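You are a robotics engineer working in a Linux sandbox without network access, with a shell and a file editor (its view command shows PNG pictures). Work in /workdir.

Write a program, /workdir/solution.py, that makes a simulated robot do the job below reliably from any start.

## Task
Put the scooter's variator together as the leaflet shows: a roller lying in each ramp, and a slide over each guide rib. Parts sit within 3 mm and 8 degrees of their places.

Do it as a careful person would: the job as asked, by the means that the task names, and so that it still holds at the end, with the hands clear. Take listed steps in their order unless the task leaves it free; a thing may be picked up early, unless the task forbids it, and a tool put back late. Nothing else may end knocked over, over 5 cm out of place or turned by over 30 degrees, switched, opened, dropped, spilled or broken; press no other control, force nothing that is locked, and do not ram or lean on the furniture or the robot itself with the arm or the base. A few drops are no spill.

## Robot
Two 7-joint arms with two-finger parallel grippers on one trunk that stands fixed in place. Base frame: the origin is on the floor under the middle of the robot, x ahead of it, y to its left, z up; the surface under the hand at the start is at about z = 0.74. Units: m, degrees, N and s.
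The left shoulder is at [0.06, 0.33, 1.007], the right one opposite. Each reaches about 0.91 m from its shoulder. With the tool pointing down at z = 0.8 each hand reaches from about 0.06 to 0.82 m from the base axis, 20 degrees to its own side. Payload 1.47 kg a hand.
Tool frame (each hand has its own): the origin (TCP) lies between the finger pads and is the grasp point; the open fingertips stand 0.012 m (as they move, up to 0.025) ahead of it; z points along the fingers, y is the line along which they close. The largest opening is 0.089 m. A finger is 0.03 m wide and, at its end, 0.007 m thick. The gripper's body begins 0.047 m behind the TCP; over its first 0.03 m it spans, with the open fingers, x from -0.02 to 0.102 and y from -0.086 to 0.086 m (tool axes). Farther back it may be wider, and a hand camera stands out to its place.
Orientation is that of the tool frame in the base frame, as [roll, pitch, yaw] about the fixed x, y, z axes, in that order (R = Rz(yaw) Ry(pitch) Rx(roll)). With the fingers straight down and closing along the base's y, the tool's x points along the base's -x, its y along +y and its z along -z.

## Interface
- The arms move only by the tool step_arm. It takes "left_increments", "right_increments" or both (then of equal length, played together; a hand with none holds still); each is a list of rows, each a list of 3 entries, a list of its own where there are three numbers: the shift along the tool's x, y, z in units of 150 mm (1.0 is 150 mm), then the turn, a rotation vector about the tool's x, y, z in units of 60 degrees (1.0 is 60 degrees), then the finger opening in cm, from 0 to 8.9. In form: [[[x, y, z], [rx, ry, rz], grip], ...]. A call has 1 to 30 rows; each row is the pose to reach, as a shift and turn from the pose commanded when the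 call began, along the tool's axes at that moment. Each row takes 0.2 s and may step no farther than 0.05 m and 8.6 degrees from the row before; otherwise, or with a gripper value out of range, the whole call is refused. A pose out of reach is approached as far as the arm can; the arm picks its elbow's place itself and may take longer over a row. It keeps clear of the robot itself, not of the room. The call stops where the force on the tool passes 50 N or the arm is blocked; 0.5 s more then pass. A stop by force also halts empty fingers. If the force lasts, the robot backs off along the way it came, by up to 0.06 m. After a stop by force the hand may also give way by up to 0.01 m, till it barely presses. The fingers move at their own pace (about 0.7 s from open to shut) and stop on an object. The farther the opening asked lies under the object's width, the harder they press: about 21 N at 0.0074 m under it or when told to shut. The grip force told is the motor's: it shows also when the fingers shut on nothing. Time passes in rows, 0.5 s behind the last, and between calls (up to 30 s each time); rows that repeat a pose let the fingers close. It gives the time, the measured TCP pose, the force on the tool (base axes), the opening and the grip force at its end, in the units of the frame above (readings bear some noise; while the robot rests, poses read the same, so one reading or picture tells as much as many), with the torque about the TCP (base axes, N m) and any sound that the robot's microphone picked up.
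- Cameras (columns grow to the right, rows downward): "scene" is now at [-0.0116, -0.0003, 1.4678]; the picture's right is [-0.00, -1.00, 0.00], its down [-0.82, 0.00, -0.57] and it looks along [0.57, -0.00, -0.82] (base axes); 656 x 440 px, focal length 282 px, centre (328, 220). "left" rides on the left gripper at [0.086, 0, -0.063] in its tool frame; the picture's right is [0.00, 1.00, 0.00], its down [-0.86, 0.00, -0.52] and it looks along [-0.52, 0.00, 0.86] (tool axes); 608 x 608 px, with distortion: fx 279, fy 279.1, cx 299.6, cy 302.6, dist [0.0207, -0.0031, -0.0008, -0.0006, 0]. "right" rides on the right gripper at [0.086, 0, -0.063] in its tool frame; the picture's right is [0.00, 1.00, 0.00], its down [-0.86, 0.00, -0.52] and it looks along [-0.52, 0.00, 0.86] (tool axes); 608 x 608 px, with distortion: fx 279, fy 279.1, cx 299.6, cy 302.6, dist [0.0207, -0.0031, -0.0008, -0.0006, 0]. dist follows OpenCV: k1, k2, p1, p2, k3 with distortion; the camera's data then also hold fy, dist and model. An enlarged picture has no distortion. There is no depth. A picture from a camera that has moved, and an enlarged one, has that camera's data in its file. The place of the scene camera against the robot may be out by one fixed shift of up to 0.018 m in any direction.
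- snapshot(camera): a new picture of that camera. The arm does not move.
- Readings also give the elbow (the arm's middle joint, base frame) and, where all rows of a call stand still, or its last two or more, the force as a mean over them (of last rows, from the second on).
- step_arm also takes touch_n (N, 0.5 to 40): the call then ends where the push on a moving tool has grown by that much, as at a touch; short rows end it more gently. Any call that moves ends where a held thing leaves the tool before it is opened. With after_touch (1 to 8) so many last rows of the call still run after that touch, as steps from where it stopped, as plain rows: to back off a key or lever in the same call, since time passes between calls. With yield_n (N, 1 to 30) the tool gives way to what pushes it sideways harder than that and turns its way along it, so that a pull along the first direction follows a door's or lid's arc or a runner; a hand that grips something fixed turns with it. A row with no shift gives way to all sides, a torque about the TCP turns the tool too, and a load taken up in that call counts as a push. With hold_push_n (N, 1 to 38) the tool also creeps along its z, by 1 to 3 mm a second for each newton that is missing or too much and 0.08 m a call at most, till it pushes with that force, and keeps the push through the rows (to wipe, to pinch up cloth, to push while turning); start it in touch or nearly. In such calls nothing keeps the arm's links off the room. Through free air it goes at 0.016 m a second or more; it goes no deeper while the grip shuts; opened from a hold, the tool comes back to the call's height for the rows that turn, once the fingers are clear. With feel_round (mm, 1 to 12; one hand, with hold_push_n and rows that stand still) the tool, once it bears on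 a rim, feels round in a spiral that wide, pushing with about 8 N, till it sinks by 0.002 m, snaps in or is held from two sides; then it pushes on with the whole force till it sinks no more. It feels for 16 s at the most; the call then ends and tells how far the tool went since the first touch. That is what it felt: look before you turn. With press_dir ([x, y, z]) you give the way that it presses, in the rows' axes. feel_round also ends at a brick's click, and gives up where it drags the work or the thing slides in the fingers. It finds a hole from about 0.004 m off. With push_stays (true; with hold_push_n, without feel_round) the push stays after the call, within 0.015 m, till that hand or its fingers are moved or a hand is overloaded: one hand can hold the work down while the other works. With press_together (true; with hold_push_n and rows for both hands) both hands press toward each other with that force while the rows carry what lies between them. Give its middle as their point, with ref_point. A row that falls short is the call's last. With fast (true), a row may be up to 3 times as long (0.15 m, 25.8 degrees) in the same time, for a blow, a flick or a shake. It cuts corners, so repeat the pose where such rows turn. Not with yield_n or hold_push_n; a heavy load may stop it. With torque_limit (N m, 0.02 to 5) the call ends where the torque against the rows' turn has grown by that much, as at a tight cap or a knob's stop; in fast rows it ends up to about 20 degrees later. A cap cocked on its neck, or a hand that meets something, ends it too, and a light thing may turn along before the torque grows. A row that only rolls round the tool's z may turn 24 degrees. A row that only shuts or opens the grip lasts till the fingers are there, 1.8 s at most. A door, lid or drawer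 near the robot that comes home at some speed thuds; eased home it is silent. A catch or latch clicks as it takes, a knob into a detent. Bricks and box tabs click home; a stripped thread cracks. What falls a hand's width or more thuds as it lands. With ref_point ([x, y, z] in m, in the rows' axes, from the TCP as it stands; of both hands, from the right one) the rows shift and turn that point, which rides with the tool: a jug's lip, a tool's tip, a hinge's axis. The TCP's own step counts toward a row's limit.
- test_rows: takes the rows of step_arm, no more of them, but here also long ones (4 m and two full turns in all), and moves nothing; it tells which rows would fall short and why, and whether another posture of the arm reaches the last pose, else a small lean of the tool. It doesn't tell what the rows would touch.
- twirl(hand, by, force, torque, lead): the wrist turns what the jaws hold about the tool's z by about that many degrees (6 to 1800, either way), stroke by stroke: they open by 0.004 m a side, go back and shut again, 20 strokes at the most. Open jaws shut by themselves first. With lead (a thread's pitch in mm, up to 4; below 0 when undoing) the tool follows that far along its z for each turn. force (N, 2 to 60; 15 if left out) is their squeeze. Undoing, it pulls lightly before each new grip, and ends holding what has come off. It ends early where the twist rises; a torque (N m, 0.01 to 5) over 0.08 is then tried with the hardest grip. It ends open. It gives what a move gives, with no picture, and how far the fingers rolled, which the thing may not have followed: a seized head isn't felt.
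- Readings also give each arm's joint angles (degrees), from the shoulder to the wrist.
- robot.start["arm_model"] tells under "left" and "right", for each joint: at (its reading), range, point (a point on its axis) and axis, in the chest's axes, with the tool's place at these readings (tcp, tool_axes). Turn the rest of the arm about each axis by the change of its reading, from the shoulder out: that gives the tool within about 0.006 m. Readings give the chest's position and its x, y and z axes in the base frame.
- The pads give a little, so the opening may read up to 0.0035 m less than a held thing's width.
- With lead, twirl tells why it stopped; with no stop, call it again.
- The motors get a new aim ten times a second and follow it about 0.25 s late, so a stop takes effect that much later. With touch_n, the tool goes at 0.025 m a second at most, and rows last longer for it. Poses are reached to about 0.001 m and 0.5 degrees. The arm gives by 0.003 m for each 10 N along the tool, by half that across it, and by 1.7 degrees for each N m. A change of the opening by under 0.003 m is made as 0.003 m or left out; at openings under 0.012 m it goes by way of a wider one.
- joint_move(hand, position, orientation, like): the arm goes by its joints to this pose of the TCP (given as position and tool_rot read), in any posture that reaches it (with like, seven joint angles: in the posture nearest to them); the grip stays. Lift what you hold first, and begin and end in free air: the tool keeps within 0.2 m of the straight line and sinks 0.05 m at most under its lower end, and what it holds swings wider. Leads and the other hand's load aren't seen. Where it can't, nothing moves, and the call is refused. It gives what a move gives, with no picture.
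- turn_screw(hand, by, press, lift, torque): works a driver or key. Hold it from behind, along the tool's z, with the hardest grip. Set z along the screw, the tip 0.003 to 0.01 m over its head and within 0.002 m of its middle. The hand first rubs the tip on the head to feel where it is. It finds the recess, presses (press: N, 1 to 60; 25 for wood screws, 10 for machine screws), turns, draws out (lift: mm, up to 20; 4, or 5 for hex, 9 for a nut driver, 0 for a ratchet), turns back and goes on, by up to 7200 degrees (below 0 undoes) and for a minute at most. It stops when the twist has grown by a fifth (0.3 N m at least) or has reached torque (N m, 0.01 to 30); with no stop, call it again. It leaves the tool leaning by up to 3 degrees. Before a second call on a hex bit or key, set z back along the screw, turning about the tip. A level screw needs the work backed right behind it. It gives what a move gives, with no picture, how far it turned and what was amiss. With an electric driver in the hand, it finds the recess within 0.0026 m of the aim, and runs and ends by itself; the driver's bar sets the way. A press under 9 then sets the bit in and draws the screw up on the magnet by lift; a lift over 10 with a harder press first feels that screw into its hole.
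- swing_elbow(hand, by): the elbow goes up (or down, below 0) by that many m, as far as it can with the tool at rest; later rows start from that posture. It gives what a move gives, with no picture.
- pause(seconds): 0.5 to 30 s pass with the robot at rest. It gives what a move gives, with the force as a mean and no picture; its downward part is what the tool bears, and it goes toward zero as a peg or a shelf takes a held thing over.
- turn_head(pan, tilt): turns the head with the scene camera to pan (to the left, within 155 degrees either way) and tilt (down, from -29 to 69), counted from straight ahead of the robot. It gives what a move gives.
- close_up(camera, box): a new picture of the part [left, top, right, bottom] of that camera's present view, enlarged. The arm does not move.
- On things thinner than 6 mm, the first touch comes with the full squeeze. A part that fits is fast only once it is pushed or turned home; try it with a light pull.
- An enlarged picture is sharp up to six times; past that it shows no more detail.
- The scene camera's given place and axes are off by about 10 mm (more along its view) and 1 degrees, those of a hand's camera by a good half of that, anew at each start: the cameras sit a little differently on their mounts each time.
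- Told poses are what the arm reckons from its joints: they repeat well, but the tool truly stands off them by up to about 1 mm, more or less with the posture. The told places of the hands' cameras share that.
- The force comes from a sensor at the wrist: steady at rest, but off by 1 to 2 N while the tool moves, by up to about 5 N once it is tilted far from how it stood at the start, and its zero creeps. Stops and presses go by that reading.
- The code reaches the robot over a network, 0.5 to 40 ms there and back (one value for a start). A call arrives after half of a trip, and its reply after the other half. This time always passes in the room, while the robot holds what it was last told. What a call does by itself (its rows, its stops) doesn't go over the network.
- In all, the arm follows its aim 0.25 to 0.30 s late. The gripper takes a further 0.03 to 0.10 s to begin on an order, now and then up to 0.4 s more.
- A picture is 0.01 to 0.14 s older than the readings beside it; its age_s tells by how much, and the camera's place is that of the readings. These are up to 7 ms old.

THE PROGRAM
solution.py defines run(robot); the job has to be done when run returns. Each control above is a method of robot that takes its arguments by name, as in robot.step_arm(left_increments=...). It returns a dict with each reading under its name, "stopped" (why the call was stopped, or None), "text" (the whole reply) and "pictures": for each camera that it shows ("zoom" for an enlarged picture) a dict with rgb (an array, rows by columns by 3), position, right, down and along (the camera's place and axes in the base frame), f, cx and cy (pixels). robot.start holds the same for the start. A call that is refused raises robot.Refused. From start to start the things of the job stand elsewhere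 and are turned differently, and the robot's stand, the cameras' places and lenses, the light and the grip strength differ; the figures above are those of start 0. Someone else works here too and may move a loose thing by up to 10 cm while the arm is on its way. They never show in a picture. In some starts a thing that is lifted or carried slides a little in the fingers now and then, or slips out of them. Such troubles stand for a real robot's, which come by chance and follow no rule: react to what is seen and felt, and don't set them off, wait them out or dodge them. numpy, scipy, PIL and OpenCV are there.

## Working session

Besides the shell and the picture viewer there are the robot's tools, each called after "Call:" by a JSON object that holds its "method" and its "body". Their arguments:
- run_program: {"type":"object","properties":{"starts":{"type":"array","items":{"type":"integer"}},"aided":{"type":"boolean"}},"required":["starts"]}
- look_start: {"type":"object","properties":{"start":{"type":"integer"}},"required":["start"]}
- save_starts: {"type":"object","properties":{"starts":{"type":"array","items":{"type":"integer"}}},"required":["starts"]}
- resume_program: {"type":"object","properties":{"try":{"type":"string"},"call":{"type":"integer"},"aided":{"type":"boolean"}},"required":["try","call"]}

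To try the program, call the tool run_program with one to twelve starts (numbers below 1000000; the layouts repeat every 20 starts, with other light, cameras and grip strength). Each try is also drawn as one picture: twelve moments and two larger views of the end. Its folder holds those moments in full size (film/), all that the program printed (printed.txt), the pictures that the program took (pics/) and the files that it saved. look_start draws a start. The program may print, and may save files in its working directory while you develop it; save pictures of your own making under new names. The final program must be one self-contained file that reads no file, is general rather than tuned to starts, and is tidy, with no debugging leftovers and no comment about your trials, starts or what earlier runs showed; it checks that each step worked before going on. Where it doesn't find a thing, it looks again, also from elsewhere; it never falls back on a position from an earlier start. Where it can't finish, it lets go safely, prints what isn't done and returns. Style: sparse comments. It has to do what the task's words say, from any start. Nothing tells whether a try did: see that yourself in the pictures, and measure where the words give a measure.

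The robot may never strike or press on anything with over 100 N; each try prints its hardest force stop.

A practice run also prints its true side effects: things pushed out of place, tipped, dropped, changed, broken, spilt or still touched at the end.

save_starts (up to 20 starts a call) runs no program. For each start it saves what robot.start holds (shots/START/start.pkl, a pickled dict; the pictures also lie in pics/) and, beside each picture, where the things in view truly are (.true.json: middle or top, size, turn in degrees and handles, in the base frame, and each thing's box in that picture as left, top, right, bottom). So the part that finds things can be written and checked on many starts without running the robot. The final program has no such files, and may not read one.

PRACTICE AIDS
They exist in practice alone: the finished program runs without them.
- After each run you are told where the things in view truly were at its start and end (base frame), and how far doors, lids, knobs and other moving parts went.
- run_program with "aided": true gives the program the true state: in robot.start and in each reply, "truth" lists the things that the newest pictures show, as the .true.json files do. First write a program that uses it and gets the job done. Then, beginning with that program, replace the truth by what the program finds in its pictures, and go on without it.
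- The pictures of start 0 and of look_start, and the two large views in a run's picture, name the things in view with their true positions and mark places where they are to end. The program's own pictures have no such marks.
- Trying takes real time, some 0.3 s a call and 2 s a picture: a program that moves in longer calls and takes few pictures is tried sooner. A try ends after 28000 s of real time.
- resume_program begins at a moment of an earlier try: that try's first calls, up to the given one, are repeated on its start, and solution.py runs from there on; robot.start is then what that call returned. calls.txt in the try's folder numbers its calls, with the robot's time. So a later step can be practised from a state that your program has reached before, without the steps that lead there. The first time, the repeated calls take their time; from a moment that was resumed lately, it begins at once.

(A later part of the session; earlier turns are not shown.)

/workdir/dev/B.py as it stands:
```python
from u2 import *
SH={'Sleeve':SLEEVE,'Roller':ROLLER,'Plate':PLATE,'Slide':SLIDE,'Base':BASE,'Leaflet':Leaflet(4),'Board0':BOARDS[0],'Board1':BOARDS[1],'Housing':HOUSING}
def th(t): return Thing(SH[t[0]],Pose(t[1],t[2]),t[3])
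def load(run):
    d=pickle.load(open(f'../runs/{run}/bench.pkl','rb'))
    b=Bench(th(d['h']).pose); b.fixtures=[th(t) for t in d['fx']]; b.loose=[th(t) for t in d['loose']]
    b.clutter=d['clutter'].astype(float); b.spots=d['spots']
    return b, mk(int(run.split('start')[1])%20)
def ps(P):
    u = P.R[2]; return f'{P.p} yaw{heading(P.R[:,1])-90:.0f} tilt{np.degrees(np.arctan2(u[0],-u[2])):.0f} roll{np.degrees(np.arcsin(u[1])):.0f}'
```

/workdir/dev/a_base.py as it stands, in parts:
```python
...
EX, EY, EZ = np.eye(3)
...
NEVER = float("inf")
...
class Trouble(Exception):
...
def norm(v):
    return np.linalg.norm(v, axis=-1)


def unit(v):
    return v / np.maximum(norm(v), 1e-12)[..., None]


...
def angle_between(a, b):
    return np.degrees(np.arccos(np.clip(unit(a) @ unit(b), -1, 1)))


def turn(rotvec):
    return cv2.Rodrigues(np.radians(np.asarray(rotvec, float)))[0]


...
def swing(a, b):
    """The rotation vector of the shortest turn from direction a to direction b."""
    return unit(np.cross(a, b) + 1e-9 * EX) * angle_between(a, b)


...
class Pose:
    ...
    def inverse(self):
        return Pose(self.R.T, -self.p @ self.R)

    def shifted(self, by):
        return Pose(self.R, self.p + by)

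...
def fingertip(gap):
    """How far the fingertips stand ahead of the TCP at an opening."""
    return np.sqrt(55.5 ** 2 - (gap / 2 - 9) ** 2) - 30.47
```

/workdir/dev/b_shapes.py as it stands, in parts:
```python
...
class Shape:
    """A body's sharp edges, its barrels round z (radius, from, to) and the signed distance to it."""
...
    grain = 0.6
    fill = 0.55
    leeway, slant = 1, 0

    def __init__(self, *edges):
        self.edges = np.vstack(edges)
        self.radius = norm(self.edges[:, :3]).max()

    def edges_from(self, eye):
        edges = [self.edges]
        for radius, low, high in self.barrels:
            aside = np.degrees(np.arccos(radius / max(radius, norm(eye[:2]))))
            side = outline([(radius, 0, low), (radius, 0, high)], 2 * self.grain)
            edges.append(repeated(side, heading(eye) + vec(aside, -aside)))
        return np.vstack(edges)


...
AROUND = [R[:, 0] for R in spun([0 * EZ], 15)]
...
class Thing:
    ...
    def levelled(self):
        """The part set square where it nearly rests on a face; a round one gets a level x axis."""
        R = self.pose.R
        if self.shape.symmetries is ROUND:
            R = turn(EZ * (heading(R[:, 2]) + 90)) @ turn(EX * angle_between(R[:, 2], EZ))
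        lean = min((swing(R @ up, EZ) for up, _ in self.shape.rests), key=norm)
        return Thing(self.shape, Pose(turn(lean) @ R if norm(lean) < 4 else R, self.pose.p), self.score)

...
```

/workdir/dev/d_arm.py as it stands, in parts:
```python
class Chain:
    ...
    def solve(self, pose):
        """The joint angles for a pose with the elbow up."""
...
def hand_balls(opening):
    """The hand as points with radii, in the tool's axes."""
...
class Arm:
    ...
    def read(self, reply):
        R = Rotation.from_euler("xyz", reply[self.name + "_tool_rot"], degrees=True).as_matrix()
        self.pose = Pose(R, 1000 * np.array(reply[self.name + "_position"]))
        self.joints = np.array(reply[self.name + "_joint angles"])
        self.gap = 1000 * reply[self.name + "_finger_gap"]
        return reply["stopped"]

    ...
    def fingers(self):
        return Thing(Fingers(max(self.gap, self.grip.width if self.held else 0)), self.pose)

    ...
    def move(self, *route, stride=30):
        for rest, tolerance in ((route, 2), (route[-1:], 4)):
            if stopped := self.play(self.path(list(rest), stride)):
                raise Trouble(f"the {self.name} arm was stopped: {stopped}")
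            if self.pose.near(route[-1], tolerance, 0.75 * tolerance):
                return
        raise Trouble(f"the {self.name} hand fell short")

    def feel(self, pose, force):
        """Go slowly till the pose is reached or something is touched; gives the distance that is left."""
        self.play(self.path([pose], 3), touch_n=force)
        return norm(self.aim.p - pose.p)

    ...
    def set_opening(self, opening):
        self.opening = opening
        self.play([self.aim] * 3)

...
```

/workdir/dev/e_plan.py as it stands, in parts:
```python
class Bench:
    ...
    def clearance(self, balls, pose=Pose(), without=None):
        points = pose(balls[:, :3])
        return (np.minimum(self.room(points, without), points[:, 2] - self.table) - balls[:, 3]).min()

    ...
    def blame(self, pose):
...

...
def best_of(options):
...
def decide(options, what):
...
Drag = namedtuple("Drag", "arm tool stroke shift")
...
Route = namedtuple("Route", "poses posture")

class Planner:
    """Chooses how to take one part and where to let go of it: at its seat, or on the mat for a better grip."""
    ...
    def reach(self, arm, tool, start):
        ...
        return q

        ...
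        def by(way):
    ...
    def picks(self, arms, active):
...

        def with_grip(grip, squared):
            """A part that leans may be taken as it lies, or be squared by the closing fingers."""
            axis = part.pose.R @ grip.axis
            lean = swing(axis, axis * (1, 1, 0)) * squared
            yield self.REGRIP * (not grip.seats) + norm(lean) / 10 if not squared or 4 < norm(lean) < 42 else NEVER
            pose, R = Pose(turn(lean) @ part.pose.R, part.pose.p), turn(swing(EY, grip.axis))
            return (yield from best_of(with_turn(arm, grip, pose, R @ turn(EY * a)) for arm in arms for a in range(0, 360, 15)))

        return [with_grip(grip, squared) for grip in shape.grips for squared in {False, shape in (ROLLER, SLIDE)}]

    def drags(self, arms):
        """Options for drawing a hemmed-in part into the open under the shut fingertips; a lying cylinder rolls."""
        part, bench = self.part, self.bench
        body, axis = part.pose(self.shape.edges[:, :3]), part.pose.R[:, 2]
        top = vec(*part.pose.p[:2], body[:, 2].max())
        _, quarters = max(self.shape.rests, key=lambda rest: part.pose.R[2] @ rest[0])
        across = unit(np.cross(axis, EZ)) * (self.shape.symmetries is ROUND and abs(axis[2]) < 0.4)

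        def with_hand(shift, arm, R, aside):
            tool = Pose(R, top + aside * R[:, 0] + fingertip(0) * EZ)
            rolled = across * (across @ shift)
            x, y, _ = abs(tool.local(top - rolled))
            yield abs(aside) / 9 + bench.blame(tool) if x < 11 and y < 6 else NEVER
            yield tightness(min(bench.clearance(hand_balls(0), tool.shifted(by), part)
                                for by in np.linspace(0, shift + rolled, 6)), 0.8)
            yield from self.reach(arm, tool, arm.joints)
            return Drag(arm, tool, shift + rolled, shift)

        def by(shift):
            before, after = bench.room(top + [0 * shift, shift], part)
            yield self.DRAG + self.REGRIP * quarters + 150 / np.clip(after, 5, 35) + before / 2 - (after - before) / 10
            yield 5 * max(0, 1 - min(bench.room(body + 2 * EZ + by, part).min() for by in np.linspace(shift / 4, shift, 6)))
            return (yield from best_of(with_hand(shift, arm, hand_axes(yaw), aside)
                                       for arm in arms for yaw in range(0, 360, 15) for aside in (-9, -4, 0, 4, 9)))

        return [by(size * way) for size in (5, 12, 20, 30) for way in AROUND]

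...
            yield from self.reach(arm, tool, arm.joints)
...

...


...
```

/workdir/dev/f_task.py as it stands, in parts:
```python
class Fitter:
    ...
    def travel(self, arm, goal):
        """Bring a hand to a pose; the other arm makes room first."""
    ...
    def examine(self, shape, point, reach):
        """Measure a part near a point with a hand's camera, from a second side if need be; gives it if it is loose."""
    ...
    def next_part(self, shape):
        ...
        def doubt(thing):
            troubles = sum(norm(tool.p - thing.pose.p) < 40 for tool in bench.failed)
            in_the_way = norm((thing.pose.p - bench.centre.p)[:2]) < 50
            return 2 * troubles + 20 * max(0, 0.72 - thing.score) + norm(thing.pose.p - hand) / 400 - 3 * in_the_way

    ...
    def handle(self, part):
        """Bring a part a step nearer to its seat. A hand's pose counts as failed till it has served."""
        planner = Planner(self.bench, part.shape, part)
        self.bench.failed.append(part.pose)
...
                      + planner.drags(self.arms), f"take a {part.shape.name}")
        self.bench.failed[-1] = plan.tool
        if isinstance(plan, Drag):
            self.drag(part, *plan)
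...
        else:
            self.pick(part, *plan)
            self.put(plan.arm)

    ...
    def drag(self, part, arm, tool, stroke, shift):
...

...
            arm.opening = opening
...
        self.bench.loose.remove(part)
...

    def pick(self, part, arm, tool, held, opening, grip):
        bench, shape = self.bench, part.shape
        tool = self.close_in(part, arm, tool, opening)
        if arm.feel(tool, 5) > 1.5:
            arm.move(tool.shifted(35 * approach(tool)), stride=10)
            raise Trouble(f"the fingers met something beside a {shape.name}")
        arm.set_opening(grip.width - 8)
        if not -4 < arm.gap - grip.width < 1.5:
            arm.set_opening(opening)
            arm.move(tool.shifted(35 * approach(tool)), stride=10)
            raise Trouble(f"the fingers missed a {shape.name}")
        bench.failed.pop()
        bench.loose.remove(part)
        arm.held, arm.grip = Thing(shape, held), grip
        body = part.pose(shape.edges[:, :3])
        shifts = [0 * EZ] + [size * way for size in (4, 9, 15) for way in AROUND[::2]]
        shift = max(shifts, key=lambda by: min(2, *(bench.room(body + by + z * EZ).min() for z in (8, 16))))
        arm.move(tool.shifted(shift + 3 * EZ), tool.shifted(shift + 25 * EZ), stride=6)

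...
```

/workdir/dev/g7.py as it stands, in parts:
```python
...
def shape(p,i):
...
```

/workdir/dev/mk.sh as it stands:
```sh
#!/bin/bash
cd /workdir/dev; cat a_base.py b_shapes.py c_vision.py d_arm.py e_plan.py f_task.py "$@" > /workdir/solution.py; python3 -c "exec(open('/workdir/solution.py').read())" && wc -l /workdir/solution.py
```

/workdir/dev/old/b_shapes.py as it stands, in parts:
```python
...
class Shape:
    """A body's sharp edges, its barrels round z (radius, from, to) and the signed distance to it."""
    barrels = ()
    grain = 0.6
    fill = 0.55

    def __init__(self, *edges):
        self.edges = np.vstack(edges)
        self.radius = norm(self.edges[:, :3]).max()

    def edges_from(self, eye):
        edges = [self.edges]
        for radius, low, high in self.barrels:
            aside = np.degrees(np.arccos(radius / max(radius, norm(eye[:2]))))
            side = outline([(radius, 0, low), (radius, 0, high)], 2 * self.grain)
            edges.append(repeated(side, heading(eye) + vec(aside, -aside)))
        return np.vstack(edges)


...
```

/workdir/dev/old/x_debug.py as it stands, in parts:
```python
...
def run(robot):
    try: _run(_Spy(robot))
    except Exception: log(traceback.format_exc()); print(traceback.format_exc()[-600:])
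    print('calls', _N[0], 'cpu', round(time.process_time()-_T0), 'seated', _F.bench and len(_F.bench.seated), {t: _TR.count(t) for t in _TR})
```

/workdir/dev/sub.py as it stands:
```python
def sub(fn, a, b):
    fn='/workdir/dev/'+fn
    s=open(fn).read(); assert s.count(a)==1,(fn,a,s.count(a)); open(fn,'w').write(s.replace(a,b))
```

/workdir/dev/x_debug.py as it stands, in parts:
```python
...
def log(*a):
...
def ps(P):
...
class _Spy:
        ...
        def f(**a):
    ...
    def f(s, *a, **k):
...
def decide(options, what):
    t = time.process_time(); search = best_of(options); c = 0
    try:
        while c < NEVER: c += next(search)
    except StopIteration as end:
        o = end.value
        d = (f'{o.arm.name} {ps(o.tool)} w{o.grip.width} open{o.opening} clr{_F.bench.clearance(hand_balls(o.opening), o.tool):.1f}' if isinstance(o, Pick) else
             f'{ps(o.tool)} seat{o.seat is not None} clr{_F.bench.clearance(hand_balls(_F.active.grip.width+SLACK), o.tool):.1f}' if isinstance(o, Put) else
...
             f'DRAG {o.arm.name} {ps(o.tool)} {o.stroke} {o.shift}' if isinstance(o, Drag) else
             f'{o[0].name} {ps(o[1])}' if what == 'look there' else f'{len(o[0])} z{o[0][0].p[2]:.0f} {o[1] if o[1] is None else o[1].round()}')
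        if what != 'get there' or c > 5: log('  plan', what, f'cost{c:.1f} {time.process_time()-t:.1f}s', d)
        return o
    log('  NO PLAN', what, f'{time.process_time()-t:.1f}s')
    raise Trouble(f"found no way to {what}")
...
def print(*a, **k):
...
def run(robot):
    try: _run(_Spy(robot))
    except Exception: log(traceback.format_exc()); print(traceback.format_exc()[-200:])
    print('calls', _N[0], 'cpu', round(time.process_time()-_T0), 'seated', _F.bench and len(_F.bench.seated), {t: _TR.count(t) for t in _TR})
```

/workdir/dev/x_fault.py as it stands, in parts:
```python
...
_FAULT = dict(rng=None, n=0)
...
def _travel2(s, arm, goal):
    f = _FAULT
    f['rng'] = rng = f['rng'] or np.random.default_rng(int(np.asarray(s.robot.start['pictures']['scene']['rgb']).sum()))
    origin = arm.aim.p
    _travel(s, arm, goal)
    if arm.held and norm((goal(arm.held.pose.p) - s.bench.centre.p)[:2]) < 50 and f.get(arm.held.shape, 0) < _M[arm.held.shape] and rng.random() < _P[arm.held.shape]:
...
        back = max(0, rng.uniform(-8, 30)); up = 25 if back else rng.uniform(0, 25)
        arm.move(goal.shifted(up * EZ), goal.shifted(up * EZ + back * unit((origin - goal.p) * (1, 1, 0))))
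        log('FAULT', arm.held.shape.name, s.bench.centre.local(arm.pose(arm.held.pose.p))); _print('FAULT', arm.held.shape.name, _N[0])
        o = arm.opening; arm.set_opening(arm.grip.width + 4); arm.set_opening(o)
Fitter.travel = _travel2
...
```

View /tmp/m.png

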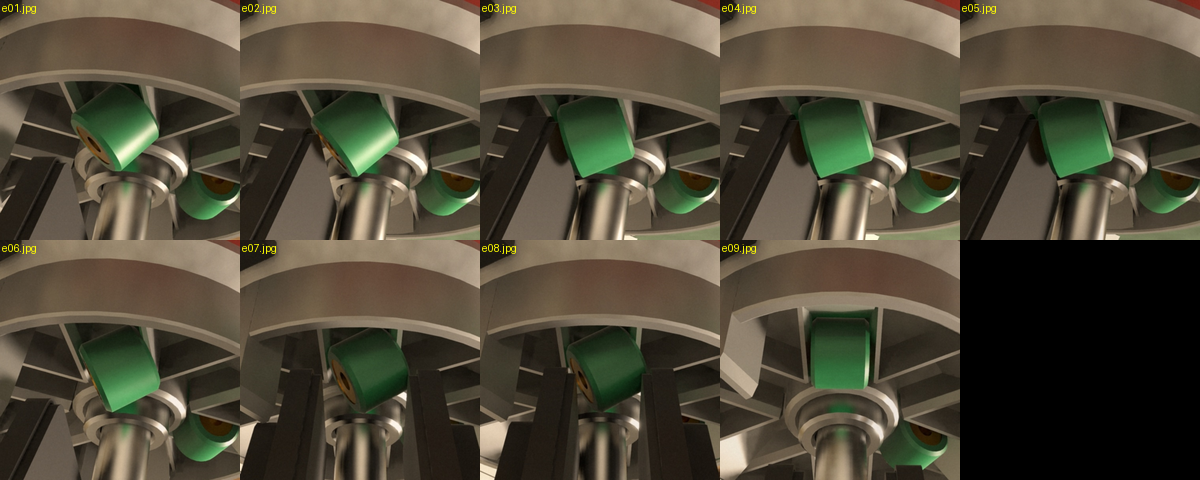

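```bash
cd /workdir/dev; python3 - <<'E'
from sub import sub
sub('e_plan.py','''Route = namedtuple(''','''Nudge = namedtuple("Nudge", "arm tool side")
Route = namedtuple(''')
sub('e_plan.py','''        return [by(size * way) for size in (5, 12, 20, 30) for way in AROUND]
''','''        return [by(size * way) for size in (5, 12, 20, 30) for way in AROUND]

    def nudges(self, arms, active):
        """Options for righting a roller that is wedged aslant between the walls of a ramp."""
        def with_hand(seat, arm, tool):
            out, up, along = self.part.pose.R[:, 2] @ seat.R
            yield 0 if norm(self.part.pose.p - seat.p) < 9 and abs(out) < 0.45 and abs(up) < 0.92 else NEVER
            yield self.bench.blame(tool) + (arm is not active) + abs(15 - angle_between(tool.R[:, 2], -EZ))
            yield from self.reach(arm, tool, arm.joints)
            return Nudge(arm, tool, np.sign(up * along) * seat.R[:, 2])

        return [with_hand(seat, arm, seat @ hand) for seat in self.seats for arm in arms for hand in self.shape.hands]
''')
sub('b_shapes.py','''    barrels = ()
''','''    barrels = hands = ()
''')
sub('f_task.py','''        plan = decide(planner.picks(self.arms, self.active) + planner.drags(self.arms), f"take a {part.shape.name}")
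        self.bench.failed[-1] = plan.tool
        if isinstance(plan, Drag):
            self.drag(part, *plan)
''','''        plan = decide(planner.nudges(self.arms, self.active) + planner.picks(self.arms, self.active)
                      + planner.drags(self.arms), f"take a {part.shape.name}")
        self.bench.failed[-1] = plan.tool
        if isinstance(plan, Drag):
            self.drag(part, *plan)
        elif isinstance(plan, Nudge):
            self.nudge(part, *plan)
''')
sub('f_task.py','''    def pick(self, part,''','''    def nudge(self, part, arm, tool, side):
        """One finger presses a wedged roller's raised end in; a light pinch then lets it sink between the walls."""
        for opening, aside, depth, pinch in ((70, 29.5, 3, ()), (20, 1.2, -2, (12, 16))):
            pose = tool.shifted((fingertip(14) - fingertip(opening)) * tool.R[:, 2] - aside * side)
            arm.opening = opening
            self.travel(arm, pose.shifted(35 * EZ))
            arm.feel(pose.shifted(-depth * EZ), 5)
            for gap in pinch:
                arm.set_opening(gap)
            arm.move(pose.shifted(35 * EZ), stride=6)
        self.bench.loose.remove(part)
        self.examine(ROLLER, part.pose.p, 8)

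    def pick(self, part,''')
sub('x_debug.py',"""             f'DRAG""","""             f'NUDGE {o.arm.name} {ps(o.tool)} {o.side}' if isinstance(o, Nudge) else
             f'DRAG""")
sub('x_fault.py',"_P = {ROLLER: 0.3, SLEEVE: 0.0, PLATE: 0.0, SLIDE: 0.3}","_P = {ROLLER: 0.9, SLEEVE: 0.0, PLATE: 0.5, SLIDE: 0.6}; _M = {ROLLER: 6, SLEEVE: 1, PLATE: 1, SLIDE: 2}")
sub('x_fault.py',"f.get(arm.held.shape, 0) < 1","f.get(arm.held.shape, 0) < _M[arm.held.shape]")
sub('x_fault.py',"f[arm.held.shape] = 1","f[arm.held.shape] = f.get(arm.held.shape, 0) + 1")
open('x_fault.py','a').write('''_handle = Fitter.handle; _SEEN = []
def _handle2(s, part):
    _SEEN.append(part.pose.p)
    if sum(norm(p - part.pose.p) < 9 for p in _SEEN) > 4: raise RuntimeError('stuck')
    _handle(s, part)
Fitter.handle = _handle2
''')
sub('x_debug.py',"print(traceback.format_exc()[-600:])","print(traceback.format_exc()[-200:])")
E
./mk.sh x_debug.py x_fault.py
```

```text
1858 /workdir/solution.py
```

Call:
{"method": "run_program", "body": {"starts": [1,5,7,11,13,16]}}

```text
start 1: the program ran to its end; ended at 1121 s after 444 calls; force stops 0; side effects: none; picture: runs/022_start1/film.png
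truly, at the start (base frame, m): green roller middle [0.39, -0.037, 0.749], turned 157.0 degrees; green roller middle [0.411, 0.327, 0.749], turned 2.0 degrees; green roller middle [0.614, 0.205, 0.749], turned 19.0 degrees; green roller middle [0.342, 0.121, 0.758], turned 54.0 degrees; green roller middle [0.318, -0.042, 0.749], turned 100.0 degrees; green roller middle [0.297, 0.209, 0.749], turned 153.0 degrees; steel sleeve middle [0.351, 0.006, 0.759], turned -140.0 degrees; ramp plate middle [0.539, -0.265, 0.764], turned 163.0 degrees; white slide middle [0.275, -0.228, 0.748], turned -15.0 degrees; white slide middle [0.341, 0.057, 0.748], turned -52.0 degrees; white slide middle [0.479, -0.142, 0.748], turned 166.0 degrees; slide board middle [0.447, -0.272, 0.748], turned -79.0 degrees; roller board middle [0.437, 0.165, 0.746], turned -90.0 degrees; orange plug middle [0.479, -0.418, 0.746], turned -90.0 degrees; orange lead middle [0.369, -0.442, 0.742]; orange plug middle [0.479, -0.466, 0.746], turned -90.0 degrees
truly, at the end (base frame, m): green roller middle [0.501, -0.059, 0.783], turned 30.0 degrees; green roller middle [0.5, -0.012, 0.779], turned 61.0 degrees; green roller middle [0.512, -0.034, 0.779], turned -1.0 degrees; green roller middle [0.455, -0.053, 0.782], turned -30.0 degrees; green roller middle [0.474, -0.058, 0.779], turned 60.0 degrees; green roller middle [0.475, -0.013, 0.779], turned 121.0 degrees; steel sleeve middle [0.487, -0.035, 0.769], turned -125.0 degrees; ramp plate middle [0.539, -0.265, 0.764], turned 163.0 degrees; white slide middle [0.275, -0.228, 0.748], turned -15.0 degrees; white slide middle [0.341, 0.057, 0.748], turned -52.0 degrees; white slide middle [0.479, -0.142, 0.748], turned 166.0 degrees; roller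 board middle [0.437, 0.165, 0.746], turned -90.0 degrees; leaflet middle [0.708, -0.076, 0.873], turned -90.0 degrees; slide board middle [0.447, -0.272, 0.748], turned -79.0 degrees; dust cover middle [0.487, 0.705, 0.867], turned -90.0 degrees; perished brown damper middle [0.367, 0.505, 0.753], turned -20.0 degrees
FAULT roller 71
FAULT roller 114
FAULT roller 175
FAULT roller 201
FAULT roller 292
FAULT roller 336
handle2
    if sum(norm(p - part.pose.p) < 9 for p in _SEEN) > 4: raise RuntimeError('stuck')
                                                          ^^^^^^^^^^^^^^^^^^^^^^^^^^^
RuntimeError: stuck

calls 444 cpu 420 seated 5 {'a roller slipped out of the fingers.': 6, 'the fingers missed a roller.': 1}

start 5: the program ran to its end; ended at 1562 s after 805 calls; force stops 0; side effects: none; picture: runs/022_start5/film.png
truly, at the start (base frame, m): green roller middle [0.394, 0.132, 0.758], turned -97.0 degrees; green roller middle [0.575, 0.077, 0.749], turned -131.0 degrees; green roller middle [0.35, 0.075, 0.749], turned 105.0 degrees; green roller middle [0.508, 0.297, 0.749], turned -12.0 degrees; green roller middle [0.375, -0.009, 0.749], turned 91.0 degrees; green roller middle [0.596, -0.097, 0.749], turned 146.0 degrees; steel sleeve middle [0.3, -0.344, 0.759], turned 15.0 degrees; ramp plate middle [0.522, -0.262, 0.763], turned -23.0 degrees; white slide middle [0.414, -0.366, 0.748], turned -51.0 degrees; white slide middle [0.523, 0.026, 0.756], turned -100.0 degrees; white slide middle [0.514, -0.095, 0.756], turned -75.0 degrees; roller board middle [0.474, 0.192, 0.746], turned -97.0 degrees; slide board middle [0.445, -0.222, 0.748], turned -93.0 degrees; orange plug middle [0.479, -0.418, 0.746], turned -90.0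 degrees; orange lead middle [0.369, -0.442, 0.742]; orange plug middle [0.479, -0.466, 0.746], turned -90.0 degrees
truly, at the end (base frame, m): green roller middle [0.474, -0.012, 0.779], turned -60.0 degrees; green roller middle [0.512, -0.035, 0.779], turned -180.0 degrees; green roller middle [0.5, -0.013, 0.779], turned 60.0 degrees; green roller middle [0.517, 0.325, 0.749], turned -120.0 degrees; green roller middle [0.455, -0.054, 0.782], turned -59.0 degrees; green roller middle [0.5, -0.057, 0.779], turned 123.0 degrees; ramp plate middle [0.522, -0.262, 0.763], turned -23.0 degrees; white slide middle [0.414, -0.366, 0.748], turned -51.0 degrees; white slide middle [0.523, 0.026, 0.756], turned -100.0 degrees; white slide middle [0.514, -0.095, 0.756], turned -75.0 degrees; dust cover middle [0.487, 0.705, 0.867], turned -90.0 degrees; perished brown damper middle [0.367, 0.505, 0.753], turned -20.0 degrees; yellow lead middle [0.369, -0.558, 0.742]; sprocket carrier middle [0.487, 0.705, 0.836], turned -90.0 degrees; orange lead middle [0.369, -0.442, 0.742]; yellow plug middle [0.479, -0.582, 0.746], turned -90.0 degrees
FAULT roller 67
FAULT roller 94
FAULT roller 152
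FAULT roller 179
FAULT roller 204
Not done, as too many attempts have failed. Not in place: 2 x roller, 1 x ramp plate, 3 x slide.
calls 805 cpu 398 seated 5 {'a roller slipped out of the fingers.': 5}

start 7: the program ran to its end; ended at 1556 s after 793 calls; force stops 0; side effects: none; picture: runs/022_start7/film.png
truly, at the start (base frame, m): green roller middle [0.388, 0.028, 0.749], turned 114.0 degrees; green roller middle [0.426, 0.086, 0.749], turned -8.0 degrees; green roller middle [0.626, 0.219, 0.749], turned -55.0 degrees; green roller middle [0.459, 0.229, 0.758], turned 16.0 degrees; green roller middle [0.622, -0.001, 0.749], turned -89.0 degrees; green roller middle [0.513, 0.09, 0.757], turned -93.0 degrees; steel sleeve middle [0.33, -0.013, 0.759], turned -176.0 degrees; ramp plate middle [0.548, -0.164, 0.761], turned -120.0 degrees; white slide middle [0.429, -0.041, 0.748], turned 37.0 degrees; white slide middle [0.462, -0.137, 0.757], turned 1.0 degrees; white slide middle [0.346, 0.044, 0.748], turned 67.0 degrees; roller board middle [0.498, 0.235, 0.746], turned -90.0 degrees; slide board middle [0.503, -0.211, 0.748], turned -91.0 degrees
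truly, at the end (base frame, m): green roller middle [0.524, 0.037, 0.779], turned 120.0 degrees; green roller middle [0.509, 0.015, 0.783], turned 90.0 degrees; green roller middle [0.561, 0.015, 0.783], turned -91.0 degrees; green roller middle [0.552, -0.006, 0.783], turned 158.0 degrees; green roller middle [0.639, 0.212, 0.749], turned 45.0 degrees; green roller middle [0.645, 0.118, 0.749], turned 157.0 degrees; steel sleeve middle [0.537, 0.015, 0.769], turned 168.0 degrees; ramp plate middle [0.548, -0.164, 0.761], turned -120.0 degrees; white slide middle [0.429, -0.041, 0.748], turned 37.0 degrees; white slide middle [0.462, -0.137, 0.757], turned 1.0 degrees; white slide middle [0.346, 0.044, 0.748], turned 67.0 degrees; perished brown damper middle [0.417, 0.555, 0.753], turned -20.0 degrees; yellow lead middle [0.419, -0.508, 0.742]; dust cover middle [0.537, 0.755, 0.867], turned -90.0 degrees; orange lead middle [0.419, -0.392, 0.742]; sprocket carrier middle [0.537, 0.755, 0.836], turned -90.0 degrees
FAULT roller 65
FAULT roller 90
FAULT roller 147
FAULT roller 225
FAULT roller 251
Not done, as too many attempts have failed. Not in place: 5 x roller, 1 x ramp plate, 3 x slide.
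calls 793 cpu 411 seated 2 {'a roller slipped out of the fingers.': 5}

start 11: the program ran to its end; ended at 2188 s after 794 calls; force stops 0; side effects: va roller on the floor; picture: runs/022_start11/film.png
truly, at the start (base frame, m): green roller middle [0.671, 0.15, 0.749], turned 92.0 degrees; green roller middle [0.568, 0.372, 0.749], turned -44.0 degrees; green roller middle [0.47, 0.091, 0.749], turned 71.0 degrees; green roller middle [0.457, 0.024, 0.749], turned 83.0 degrees; green roller middle [0.436, 0.086, 0.749], turned 95.0 degrees; green roller middle [0.377, -0.077, 0.749], turned 5.0 degrees; steel sleeve middle [0.475, -0.079, 0.759], turned 122.0 degrees; ramp plate middle [0.573, -0.196, 0.763], turned -11.0 degrees; white slide middle [0.389, -0.277, 0.748], turned 157.0 degrees; white slide middle [0.527, -0.278, 0.757], turned -20.0 degrees; white slide middle [0.385, -0.159, 0.748], turned -171.0 degrees; roller board middle [0.537, 0.215, 0.746], turned -90.0 degrees; slide board middle [0.55, -0.204, 0.748], turned -92.0 degrees
truly, at the end (base frame, m): green roller middle [0.574, 0.037, 0.779], turned -60.0 degrees; green roller middle [0.614, 0.015, 0.783], turned -90.0 degrees; green roller middle [0.298, 0.071, 0.007], turned 73.0 degrees; green roller middle [0.574, -0.007, 0.779], turned 60.0 degrees; green roller middle [0.6, 0.037, 0.779], turned 61.0 degrees; green roller middle [0.562, 0.015, 0.779], turned -180.0 degrees; steel sleeve middle [0.587, 0.015, 0.769], turned 119.0 degrees; ramp plate middle [0.573, -0.196, 0.763], turned -11.0 degrees; white slide middle [0.389, -0.277, 0.748], turned 157.0 degrees; white slide middle [0.527, -0.278, 0.757], turned -20.0 degrees; white slide middle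 [0.385, -0.159, 0.748], turned -171.0 degrees; leaflet middle [0.813, 0.043, 0.873], turned -85.0 degrees; roller board middle [0.537, 0.215, 0.746], turned -90.0 degrees; slide board middle [0.55, -0.204, 0.748], turned -92.0 degrees; perished brown damper middle [0.467, 0.555, 0.753], turned -20.0 degrees; dust cover middle [0.587, 0.755, 0.867], turned -90.0 degrees
FAULT roller 84
FAULT roller 124
FAULT roller 226
FAULT roller 284
FAULT roller 406
FAULT roller 465
handle2
    if sum(norm(p - part.pose.p) < 9 for p in _SEEN) > 4: raise RuntimeError('stuck')
                                                          ^^^^^^^^^^^^^^^^^^^^^^^^^^^
RuntimeError: stuck

calls 794 cpu 631 seated 5 {'a roller slipped out of the fingers.': 6, 'a roller is no longer where it was.': 1}

start 13: the program ran to its end; ended at 1607 s after 815 calls; force stops 0; side effects: none; picture: runs/022_start13/film.png
truly, at the start (base frame, m): green roller middle [0.265, -0.083, 0.749], turned -178.0 degrees; green roller middle [0.269, -0.007, 0.749], turned -57.0 degrees; green roller middle [0.452, 0.297, 0.749], turned -153.0 degrees; green roller middle [0.534, 0.079, 0.749], turned -136.0 degrees; green roller middle [0.271, 0.026, 0.749], turned -171.0 degrees; green roller middle [0.608, 0.194, 0.749], turned 80.0 degrees; steel sleeve middle [0.228, -0.231, 0.759], turned 124.0 degrees; ramp plate middle [0.505, -0.24, 0.759], turned 170.0 degrees; white slide middle [0.322, -0.069, 0.748], turned 107.0 degrees; white slide middle [0.397, -0.092, 0.756], turned -74.0 degrees; white slide middle [0.32, -0.109, 0.748], turned -96.0 degrees; roller board middle [0.387, 0.165, 0.746], turned -90.0 degrees; slide board middle [0.389, -0.235, 0.748], turned -85.0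 degrees; yellow scrap tray middle [0.477, 0.455, 0.757], turned -90.0 degrees; leaflet middle [0.673, -0.099, 0.873], turned -89.0 degrees; orange plug middle [0.429, -0.418, 0.746], turned -90.0 degrees
truly, at the end (base frame, m): green roller middle [0.423, -0.011, 0.783], turned -150.0 degrees; green roller middle [0.451, -0.058, 0.785], turned 68.0 degrees; green roller middle [0.45, -0.012, 0.779], turned -120.0 degrees; green roller middle [0.406, -0.055, 0.782], turned 65.0 degrees; green roller middle [0.463, -0.035, 0.779], turned -180.0 degrees; green roller middle [0.269, 0.019, 0.749], turned -15.0 degrees; steel sleeve middle [0.437, -0.035, 0.769], turned 159.0 degrees; ramp plate middle [0.505, -0.24, 0.759], turned 170.0 degrees; white slide middle [0.322, -0.069, 0.748], turned 107.0 degrees; white slide middle [0.397, -0.092, 0.756], turned -74.0 degrees; white slide middle [0.32, -0.109, 0.748], turned -96.0 degrees; dust cover middle [0.437, 0.705, 0.867], turned -90.0 degrees; sprocket carrier middle [0.437, 0.705, 0.836], turned -90.0 degrees; perished brown damper middle [0.317, 0.505, 0.753], turned -20.0 degrees; yellow lead middle [0.319, -0.558, 0.742]; orange lead middle [0.319, -0.442, 0.742]
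FAULT roller 68
FAULT roller 93
FAULT roller 149
FAULT roller 213
FAULT roller 241
FAULT roller 313
Not done, as too many attempts have failed. Not in place: 4 x roller, 1 x ramp plate, 3 x slide.
calls 815 cpu 431 seated 3 {'a roller slipped out of the fingers.': 6, 'the fingers missed a roller.': 1}

start 16: the program ran to its end; ended at 1702 s after 804 calls; force stops 0; side effects: none; picture: runs/022_start16/film.png
truly, at the start (base frame, m): green roller middle [0.218, -0.121, 0.749], turned -21.0 degrees; green roller middle [0.245, 0.027, 0.749], turned -164.0 degrees; green roller middle [0.521, 0.118, 0.749], turned -124.0 degrees; green roller middle [0.324, 0.279, 0.749], turned 31.0 degrees; green roller middle [0.518, 0.058, 0.749], turned -40.0 degrees; green roller middle [0.286, 0.076, 0.749], turned -143.0 degrees; steel sleeve middle [0.306, -0.067, 0.759], turned 143.0 degrees; ramp plate middle [0.447, -0.18, 0.76], turned 158.0 degrees; white slide middle [0.307, 0.015, 0.748], turned -99.0 degrees; white slide middle [0.226, 0.129, 0.748], turned -114.0 degrees; white slide middle [0.312, -0.026, 0.748], turned 70.0 degrees; roller board middle [0.387, 0.165, 0.746], turned -90.0 degrees; slide board middle [0.338, -0.231, 0.748], turned -90.0 degrees; leaflet middle [0.663, -0.03, 0.873], turned -92.0 degrees
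truly, at the end (base frame, m): 
FAULT roller 71
FAULT roller 146
FAULT roller 174
FAULT roller 233
FAULT roller 281
Not done, as too many attempts have failed. Not in place: 4 x roller, 1 x ramp plate, 3 x slide.
calls 804 cpu 488 seated 3 {'a roller slipped out of the fingers.': 5, 'slip': 1}
```

```bash
cd /workdir; (cd dev; ./mk.sh x_debug.py); cat > nu.py <<'E'
import sys,re,glob
for d in sorted(glob.glob(f'/workdir/runs/{sys.argv[1]}*')):
    print('==',d[-12:]); last=''; wait=0; n=0
    for l in open(d+'/log.txt'):
        l=re.sub(' +',' ',l.strip())
        if 'note' in l:
            last=' '.join(l.split()[3:8]+l.split()[-1:])
            if wait: print('  ->',last); wait=0
        if wait and 'feel' in l: print('',l.split()[3],end='')
        if wait and 'set_opening' in l: print('',l.split()[4],end='')
        if wait and 'TROUBLE' in l: print(' T:',l[18:50],end='')
        if 'examine' in l: last=''
        if 'plan take' in l and 'LOOSE' in last:
            n+=1
            if n<=9: print(l.split()[0],last[:-6],' '.join(l.split()[6:9:2]),end=''); wait=1
    print(n)
E
python3 nu.py 022
```

```text
1834 /workdir/solution.py
== s/022_start1
[131 Roller r27.22 a-90.5 z43.39 zaxis-89.9/90.0 cost46.8 DRAG gap0.0 left3.3  -> Roller r28.74 a-89.7 z43.45 zaxis-90.4/90.0 LOOSE
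[149 Roller r28.64 a-91.1 z44.48 zaxis-89.7/90.0 cost46.8 DRAG gap0.0 left3.1  -> Roller r28.37 a-89.9 z43.38 zaxis-89.9/90.0 LOOSE
[192 Roller r38.20 a-147.3 z52.51 zaxis-44.5/73.4 cost6.6 right left0.0 gap14.1 gap17.9 gap6.4 T:  a roller slipped out of the fin gap6.4  -> Roller r28.44 a-90.1 z42.89 zaxis-90.2/90.0 LOOSE
[220 Roller r37.03 a177.2 z43.48 zaxis-120.8/52.1 cost53.0 DRAG gap0.0 left1.9  -> Roller r36.93 a179.1 z42.73 zaxis-119.9/46.5 LOOSE
[251 Roller r35.88 a-179.4 z39.99 zaxis-120.3/47.4 cost54.0 DRAG gap0.0 left4.9  -> Roller r36.93 a179.1 z42.65 zaxis-119.8/46.9 LOOSE
[309 Roller r29.77 a-6.9 z47.68 zaxis60.5/12.5 cost30.2 right left0.0 gap17.9 left0.0 gap20.0 left0.0 gap14.1 gap17.9 gap6.4 T:  a roller slipped out of the fin gap6.4  -> Roller r25.83 a29.9 z39.20 zaxis-58.6/91.3 SEATED
[372 Roller r37.17 a179.0 z42.69 zaxis-119.7/46.9 cost52.9 DRAG gap0.0 left3.7  -> Roller r24.93 a178.5 z41.68 zaxis15.1/75.4 LOOSE
[387 Roller r28.30 a-90.0 z43.28 zaxis-89.9/90.0 cost50.2 DRAG gap0.0 left3.3  -> Roller r27.99 a-90.0 z43.16 zaxis-90.0/90.1 LOOSE
[403 Roller r28.12 a-90.2 z43.21 zaxis-90.0/90.1 cost50.3 DRAG gap0.0 left4.6  -> Roller r28.26 a-90.0 z43.50 zaxis-89.9/90.0 LOOSE
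10
== /022_start11
[101 Roller r26.11 a27.5 z43.22 zaxis119.5/43.7 cost0.1 NUDGE left0.0 left0.0 gap13.1 gap16.7  -> Roller r25.52 a29.3 z39.10 zaxis-58.7/90.1 SEATED
[337 Roller r27.19 a88.3 z43.25 zaxis-180.0/40.1 cost0.0 NUDGE left0.0 left0.0 gap13.7 gap16.7  -> Roller r26.89 a88.3 z43.55 zaxis179.9/39.4 LOOSE
[514 Roller r24.74 a-30.4 z43.13 zaxis-29.9/90.0 cost48.0 DRAG gap0.0 left3.5  -> Roller r27.31 a-32.0 z41.65 zaxis-29.2/90.0 LOOSE
[569 Roller r26.83 a88.3 z43.47 zaxis180.0/39.4 cost0.6 NUDGE left0.0 left0.0 gap14.0 gap17.3  -> Roller r26.10 a90.3 z39.21 zaxis-0.1/89.2 SEATED
[627 Roller r27.33 a-31.8 z41.72 zaxis-29.3/90.0 cost54.3 DRAG gap0.0 left4.7  -> Roller r28.11 a-28.7 z43.99 zaxis-30.1/89.9 LOOSE
[685 Roller r28.99 a-32.0 z41.52 zaxis-29.2/90.0 cost54.4 DRAG gap0.0 left5.1  -> Roller r28.31 a-30.7 z42.70 zaxis-30.1/90.0 LOOSE
[738 Roller r28.70 a-31.5 z41.93 zaxis-29.6/90.0 cost53.7 DRAG gap0.0 left3.7  -> Roller r26.99 a-31.6 z44.40 zaxis-31.0/90.0 LOOSE
7
== /022_start13
[110 Roller r27.78 a90.1 z43.45 zaxis-90.1/89.9 cost48.0 DRAG gap0.0 left4.3  -> Roller r27.91 a89.8 z42.83 zaxis-90.0/89.9 LOOSE
[124 Roller r27.97 a89.7 z43.02 zaxis-90.0/89.9 cost50.6 DRAG gap0.0 left4.6  -> Roller r28.78 a89.8 z42.46 zaxis-89.9/90.1 LOOSE
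[169 Roller r26.83 a-87.9 z45.10 zaxis59.0/51.4 cost14.6 right left0.0 gap9.9 gap25.5 T:  the fingers missed a roller  -> Roller r28.77 a89.8 z42.14 zaxis-90.0/90.0 LOOSE
[192 Roller r25.13 a-88.1 z45.23 zaxis56.8/46.1 cost45.5 DRAG gap0.0 left4.1  -> Roller r26.70 a-88.2 z44.80 zaxis37.2/31.8 LOOSE
[232 Roller r37.81 a178.0 z45.26 zaxis-22.7/79.2 cost9.8 right left0.0 gap14.5 gap18.4 gap6.4 T:  a roller slipped out of the fin gap6.4  -> Roller r28.96 a89.9 z41.53 zaxis-89.5/94.5 LOOSE
[258 Roller r37.20 a-178.1 z42.49 zaxis119.8/55.0 cost50.5 DRAG gap0.0 left3.6  -> Roller r36.92 a-178.3 z42.14 zaxis120.0/51.7 LOOSE
[275 Roller r36.61 a-178.5 z41.86 zaxis128.0/45.9 cost52.9 DRAG gap0.0 left4.4  -> Roller r28.76 a89.9 z42.06 zaxis-89.7/90.0 LOOSE
7
== /022_start16
[91 Roller r36.92 a178.5 z42.31 zaxis-121.7/53.9 cost51.8 DRAG gap0.0 left3.3  -> Roller r37.07 a178.5 z42.38 zaxis-119.6/50.7 LOOSE
[106 Roller r37.02 a178.5 z42.42 zaxis-119.7/50.7 cost50.3 DRAG gap0.0 left3.6  -> Roller r36.08 a179.8 z40.49 zaxis-119.6/50.3 LOOSE
[193 Roller r26.65 a-30.7 z42.91 zaxis-29.2/90.0 cost49.4 DRAG gap0.0 left3.5  -> Roller r27.47 a-30.2 z42.82 zaxis-30.0/90.0 LOOSE
[209 Roller r27.10 a-30.1 z43.17 zaxis-29.9/90.0 cost47.6 DRAG gap0.0 left3.7  -> Roller r28.24 a-29.8 z43.57 zaxis-29.8/90.0 LOOSE
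[298 Roller r26.11 a-91.8 z45.04 zaxis-115.0/63.2 cost47.1 DRAG gap0.0 left4.1  -> Roller r27.79 a-91.6 z45.34 zaxis-103.7/74.1 LOOSE
[311 Roller r27.81 a-91.3 z45.96 zaxis-103.9/74.0 cost45.5 DRAG gap0.0 left2.7  -> Roller r28.41 a-89.8 z42.93 zaxis-90.0/90.0 LOOSE
6
== s/022_start5
[111 Roller r37.07 a-178.6 z42.43 zaxis119.9/50.7 cost50.7 DRAG gap0.0 left3.6  -> Roller r36.98 a-178.9 z42.40 zaxis119.9/47.3 LOOSE
[128 Roller r36.94 a-178.9 z42.45 zaxis119.8/47.2 cost51.7 DRAG gap0.0 left3.6  -> Roller r37.00 a-178.9 z42.61 zaxis119.9/48.6 LOOSE
2
== s/022_start7
[107 Roller r26.16 a-88.1 z43.25 zaxis-179.6/41.1 cost0.4 NUDGE left0.0 left0.0 gap12.4 gap15.9  -> Roller r26.40 a-85.6 z43.98 zaxis179.7/62.3 LOOSE
[122 Roller r26.10 a-85.7 z43.61 zaxis179.7/62.2 cost1.1 NUDGE left18.4 left0.0 gap12.4 gap16.4  -> Roller r25.61 a-85.6 z43.77 zaxis179.9/61.4 LOOSE
[164 Roller r27.51 a149.7 z43.19 zaxis-29.8/90.0 cost48.4 DRAG gap0.0 left3.3  -> Roller r28.25 a149.9 z43.08 zaxis-29.8/90.0 LOOSE
[178 Roller r28.17 a149.8 z42.90 zaxis-29.9/90.0 cost51.6 DRAG gap0.0 left3.5  -> Roller r28.30 a150.1 z43.27 zaxis-30.0/90.0 LOOSE
4
```

```bash
cd /workdir; tail -42 runs/022_start5/log.txt | grep -v "plan look" | sed -E 's/ +/ /g' | cut -c1-130 | tail -24; echo; grep -E "^\[(7[5-9][0-9]) " runs/022_start7/log.txt | grep -E "examine|note" | sed -E 's/ +/ /g' | cut -c1-130 | tail -6
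```

```text
[776 c394] inspect held [-0.4 0.5 24.6]
[776 c394] plan put a roller down cost14.8 0.0s [660.1 522.9 773.1] yaw-45 tilt0 roll0 seatFalse clr8.5
[778 c394] inspect s0.80 c1.0 d [-0.1 0.2 0.3] [-0. 0. -0.]
[778 c394] inspect held [-0.2 0.5 24.3]
[778 c394] plan put a roller down cost14.0 0.0s [660.2 522.7 772.9] yaw-45 tilt0 roll0 seatFalse clr8.3
[780 c394] feel left0.0 err[-0.1 -0. 0.1] F[0.4, 0.3, 0.4] q[ -9. 45. -12. 85. 11. 51. 111.]
[781 c394] set_opening 16.4 gap16.0 F[0.2, 0.4, 0.5] sq0.1
[785 c394] examine Roller [660.2 522.9 748.8] up[0.0, 1.0, 0.0] yaw135 s0.95 c1.0 d [-0.5 -0. 0.2] 
[787 c395] examine Roller [660.3 522.9 748.7] up[-0.0, 1.0, 0.0] yaw135 s0.94 c1.0 d [ 0. 0. -0.1] 
[787 c396] plan take a roller cost14.8 1.7s left [660.3 522.9 773.1] yaw-45 tilt0 roll0 w14 open26.0 clr6.0
[789 c396] close_i s0.93 c1.0 d [ 0.1 -0.1 0.1] [ 0. -0. -0.1]
[791 c396] feel left0.0 err[ 0.2 -0.4 -0.1] F[0.0, 0.6, 0.3] q[ -8. 45. -13. 86. 11. 50. 110.]
[792 c396] set_opening 6 gap14.0 F[0.2, 0.6, 0.4] sq21.1
[794 c397] inspect s0.84 c1.0 d [-0.1 0.2 0. ] [ 0. -0. 0.]
[794 c397] inspect held [ 0.2 0. 24.3]
[794 c397] plan put a roller down cost15.1 0.0s [516.6 324.8 772.9] yaw-120 tilt-0 roll-0 seatFalse clr5.8
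[796 c397] inspect s0.69 c1.0 d [-0.3 -0.9 -1. ] [-0. -0. 0.]
[796 c397] inspect s0.89 c1.0 d [-0. -0.2 -0.2] [ 0. -0. 0.]
[796 c397] inspect held [ 0. 0.1 24.5]
[796 c397] plan put a roller down cost14.0 0.0s [516.6 325. 773.1] yaw-120 tilt-0 roll-0 seatFalse clr5.9
[798 c397] feel left0.0 err[ 0.3 -0.6 -0.5] F[0.3, 0.6, 0.4] q[ 0. 17. 0. 132. 0. 31. 61.]
[799 c397] set_opening 16.4 gap16.0 F[0.4, 0.6, 0.5] sq0.0
[803 c397] examine Roller [517.2 324.6 748. ] up[-0.0, 1.0, 0.0] yaw60 s0.91 c1.0 d [ 0.5 -0.3 -0.6] 
[803 c397] TROUBLE too many attempts have failed

[756 c401] examine Roller [636.3 318.4 748.9] up[-0.0, 1.0, -0.01] yaw46 s0.93 c1.0 d [-3.3 -2.9 0.5] 
[758 c402] examine Roller [636.3 318.5 748.9] up[0.0, 1.0, -0.01] yaw46 s0.92 c1.0 d [ 0. 0.1 -0. ] 
[774 c406] examine Roller [635.7 264.2 748.9] up[0.0, 1.0, -0.02] yaw45 s0.93 c1.0 d [-3.9 -3.2 0.5] 
[776 c406] examine Roller [635.6 264. 748.7] up[-0.0, 1.0, -0.01] yaw45 s0.91 c1.0 d [-0. -0.1 -0.1] 
[792 c411] examine Roller [639.5 213.1 749.3] up[0.0, 1.0, -0.01] yaw46 s0.93 c1.0 d [-0. -0.2 1. ] 
```

```bash
cd /workdir/dev; python3 - <<'E'
from sub import sub
sub('e_plan.py','''        def with_grip(grip, squared):
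            """A part that leans may be taken as it lies, or be squared by the closing fingers."""
            axis = part.pose.R @ grip.axis
            lean = swing(axis, axis * (1, 1, 0)) * squared
            yield self.REGRIP * (not grip.seats) + norm(lean) / 10 if not squared or 4 < norm(lean) < 42 else NEVER
''','''        def leans(grip):
            """A part is taken as it lies; a small one may also be squared or tipped by the closing fingers."""
            axis = part.pose.R @ grip.axis
            square = swing(axis, axis * (1, 1, 0))
            yield 0, 0 * EZ
            if shape in (ROLLER, SLIDE):
                yield norm(square) / 10 if 4 < norm(square) < 42 else NEVER, square
                yield from ((20, angle * unit(np.cross(axis, EZ))) for angle in (-12, 12) if grip.seats)

        def with_grip(grip, cost, lean):
            yield self.REGRIP * (not grip.seats) + cost
''')
sub('e_plan.py',"[with_grip(grip, squared) for grip in shape.grips for squared in {False, shape in (ROLLER, SLIDE)}]","[with_grip(grip, *lean) for grip in shape.grips for lean in leans(grip)]")
sub('f_task.py','''            return 2 * troubles + 20 * max(0, 0.72 - thing.score) + norm(thing.pose.p - hand) / 400 - 3 * in_the_way''','''            return not in_the_way, 2 * troubles + 20 * max(0, 0.72 - thing.score) + norm(thing.pose.p - hand) / 400''')
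sub('f_task.py','(20, 1.2, -2, (12, 16))','(21, 1.7, 0, (11, 15.5))')
E
cat > w3.py <<'E'
from B import *
import time
b,arms=load('022_start1'); b.seated[SLEEVE,0]=SLEEVE.seats[0]; b.loose=[]
for a in arms: a.joints=a.chain.solve(a.parking); a.aim=a.pose=a.parking
for k in range(5): b.seated[ROLLER,k]=ROLLER.seats[k]
C=b.centre@Pose(turn(EZ*330))
for r,z in ((25,43.3),(27,43.3),(28.3,43.3),(28.3,42)):
    part=Thing(ROLLER,C@Pose(turn(EY*90),(r,0,z)),1).levelled(); b.loose=[part]
    pl=Planner(b,ROLLER,part); s=best_of(pl.picks(arms,arms[0])+pl.drags(arms)); c=0; t=time.time()
    try:
        while c<NEVER: c+=next(s)
    except StopIteration as e:
        o=e.value; print(r,z,round(c,1),type(o).__name__,ps(C.inverse()@o.tool),getattr(o,'opening',0),b.clearance(hand_balls(getattr(o,'opening',0)),o.tool).round(1),round(time.time()-t))
E
python3 w3.py
```

```text
25 43.3 46.8 Drag [28.9 -1.  76.6] yaw-15 tilt0 roll0 0 0.3 16
27 43.3 46.7 Drag [27.   0.  76.6] yaw0 tilt0 roll0 0 0.7 17
28.3 43.3 42.9 Pick [34.3  6.1 71.3] yaw90 tilt30 roll12 19.0 0.9 17
28.3 42 51.7 Drag [32.3  0.  75.3] yaw0 tilt0 roll0 0 0.7 18
```

```bash
cd /workdir/dev; cat > x_res.py <<'E'

# ---- resume harness (development only) ----
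_run2 = run
def run(robot):
    class Px:
        start = pickle.load(open(f'/workdir/shots/{open("/workdir/dev/N").read().strip()}/start.pkl', 'rb')); Refused = robot.Refused
        def __getattr__(s, k): return getattr(robot, k)
    prepare, handle, n = Fitter.prepare, Fitter.handle, [0]
    def prepare2(s):
        now = robot.pause(seconds=0.5)
        for a in s.arms: a.read(now); a.aim = a.pose; a.move(a.aim.shifted(EZ * max(0, 960 - a.aim.p[2])))
        prepare(s)
    def handle2(s, part):
        n[0] += 1
        if n[0] > 4 or norm((part.pose.p - s.bench.centre.p)[:2]) > 50: raise Trouble('end of test')
        handle(s, part)
    tinit = Trouble.__init__
    def t2(s, m):
        if m == 'end of test': raise RuntimeError(m)
        tinit(s, m)
    Fitter.prepare, Fitter.handle, Trouble.__init__ = prepare2, handle2, t2
    _run2(Px())
E
python3 - <<'E'
from sub import sub
sub('x_debug.py',"print(traceback.format_exc()[-200:])","print(traceback.format_exc().splitlines()[-1])")
E
./mk.sh x_debug.py x_res.py; echo 1 > N
```

```text
1862 /workdir/solution.py
```

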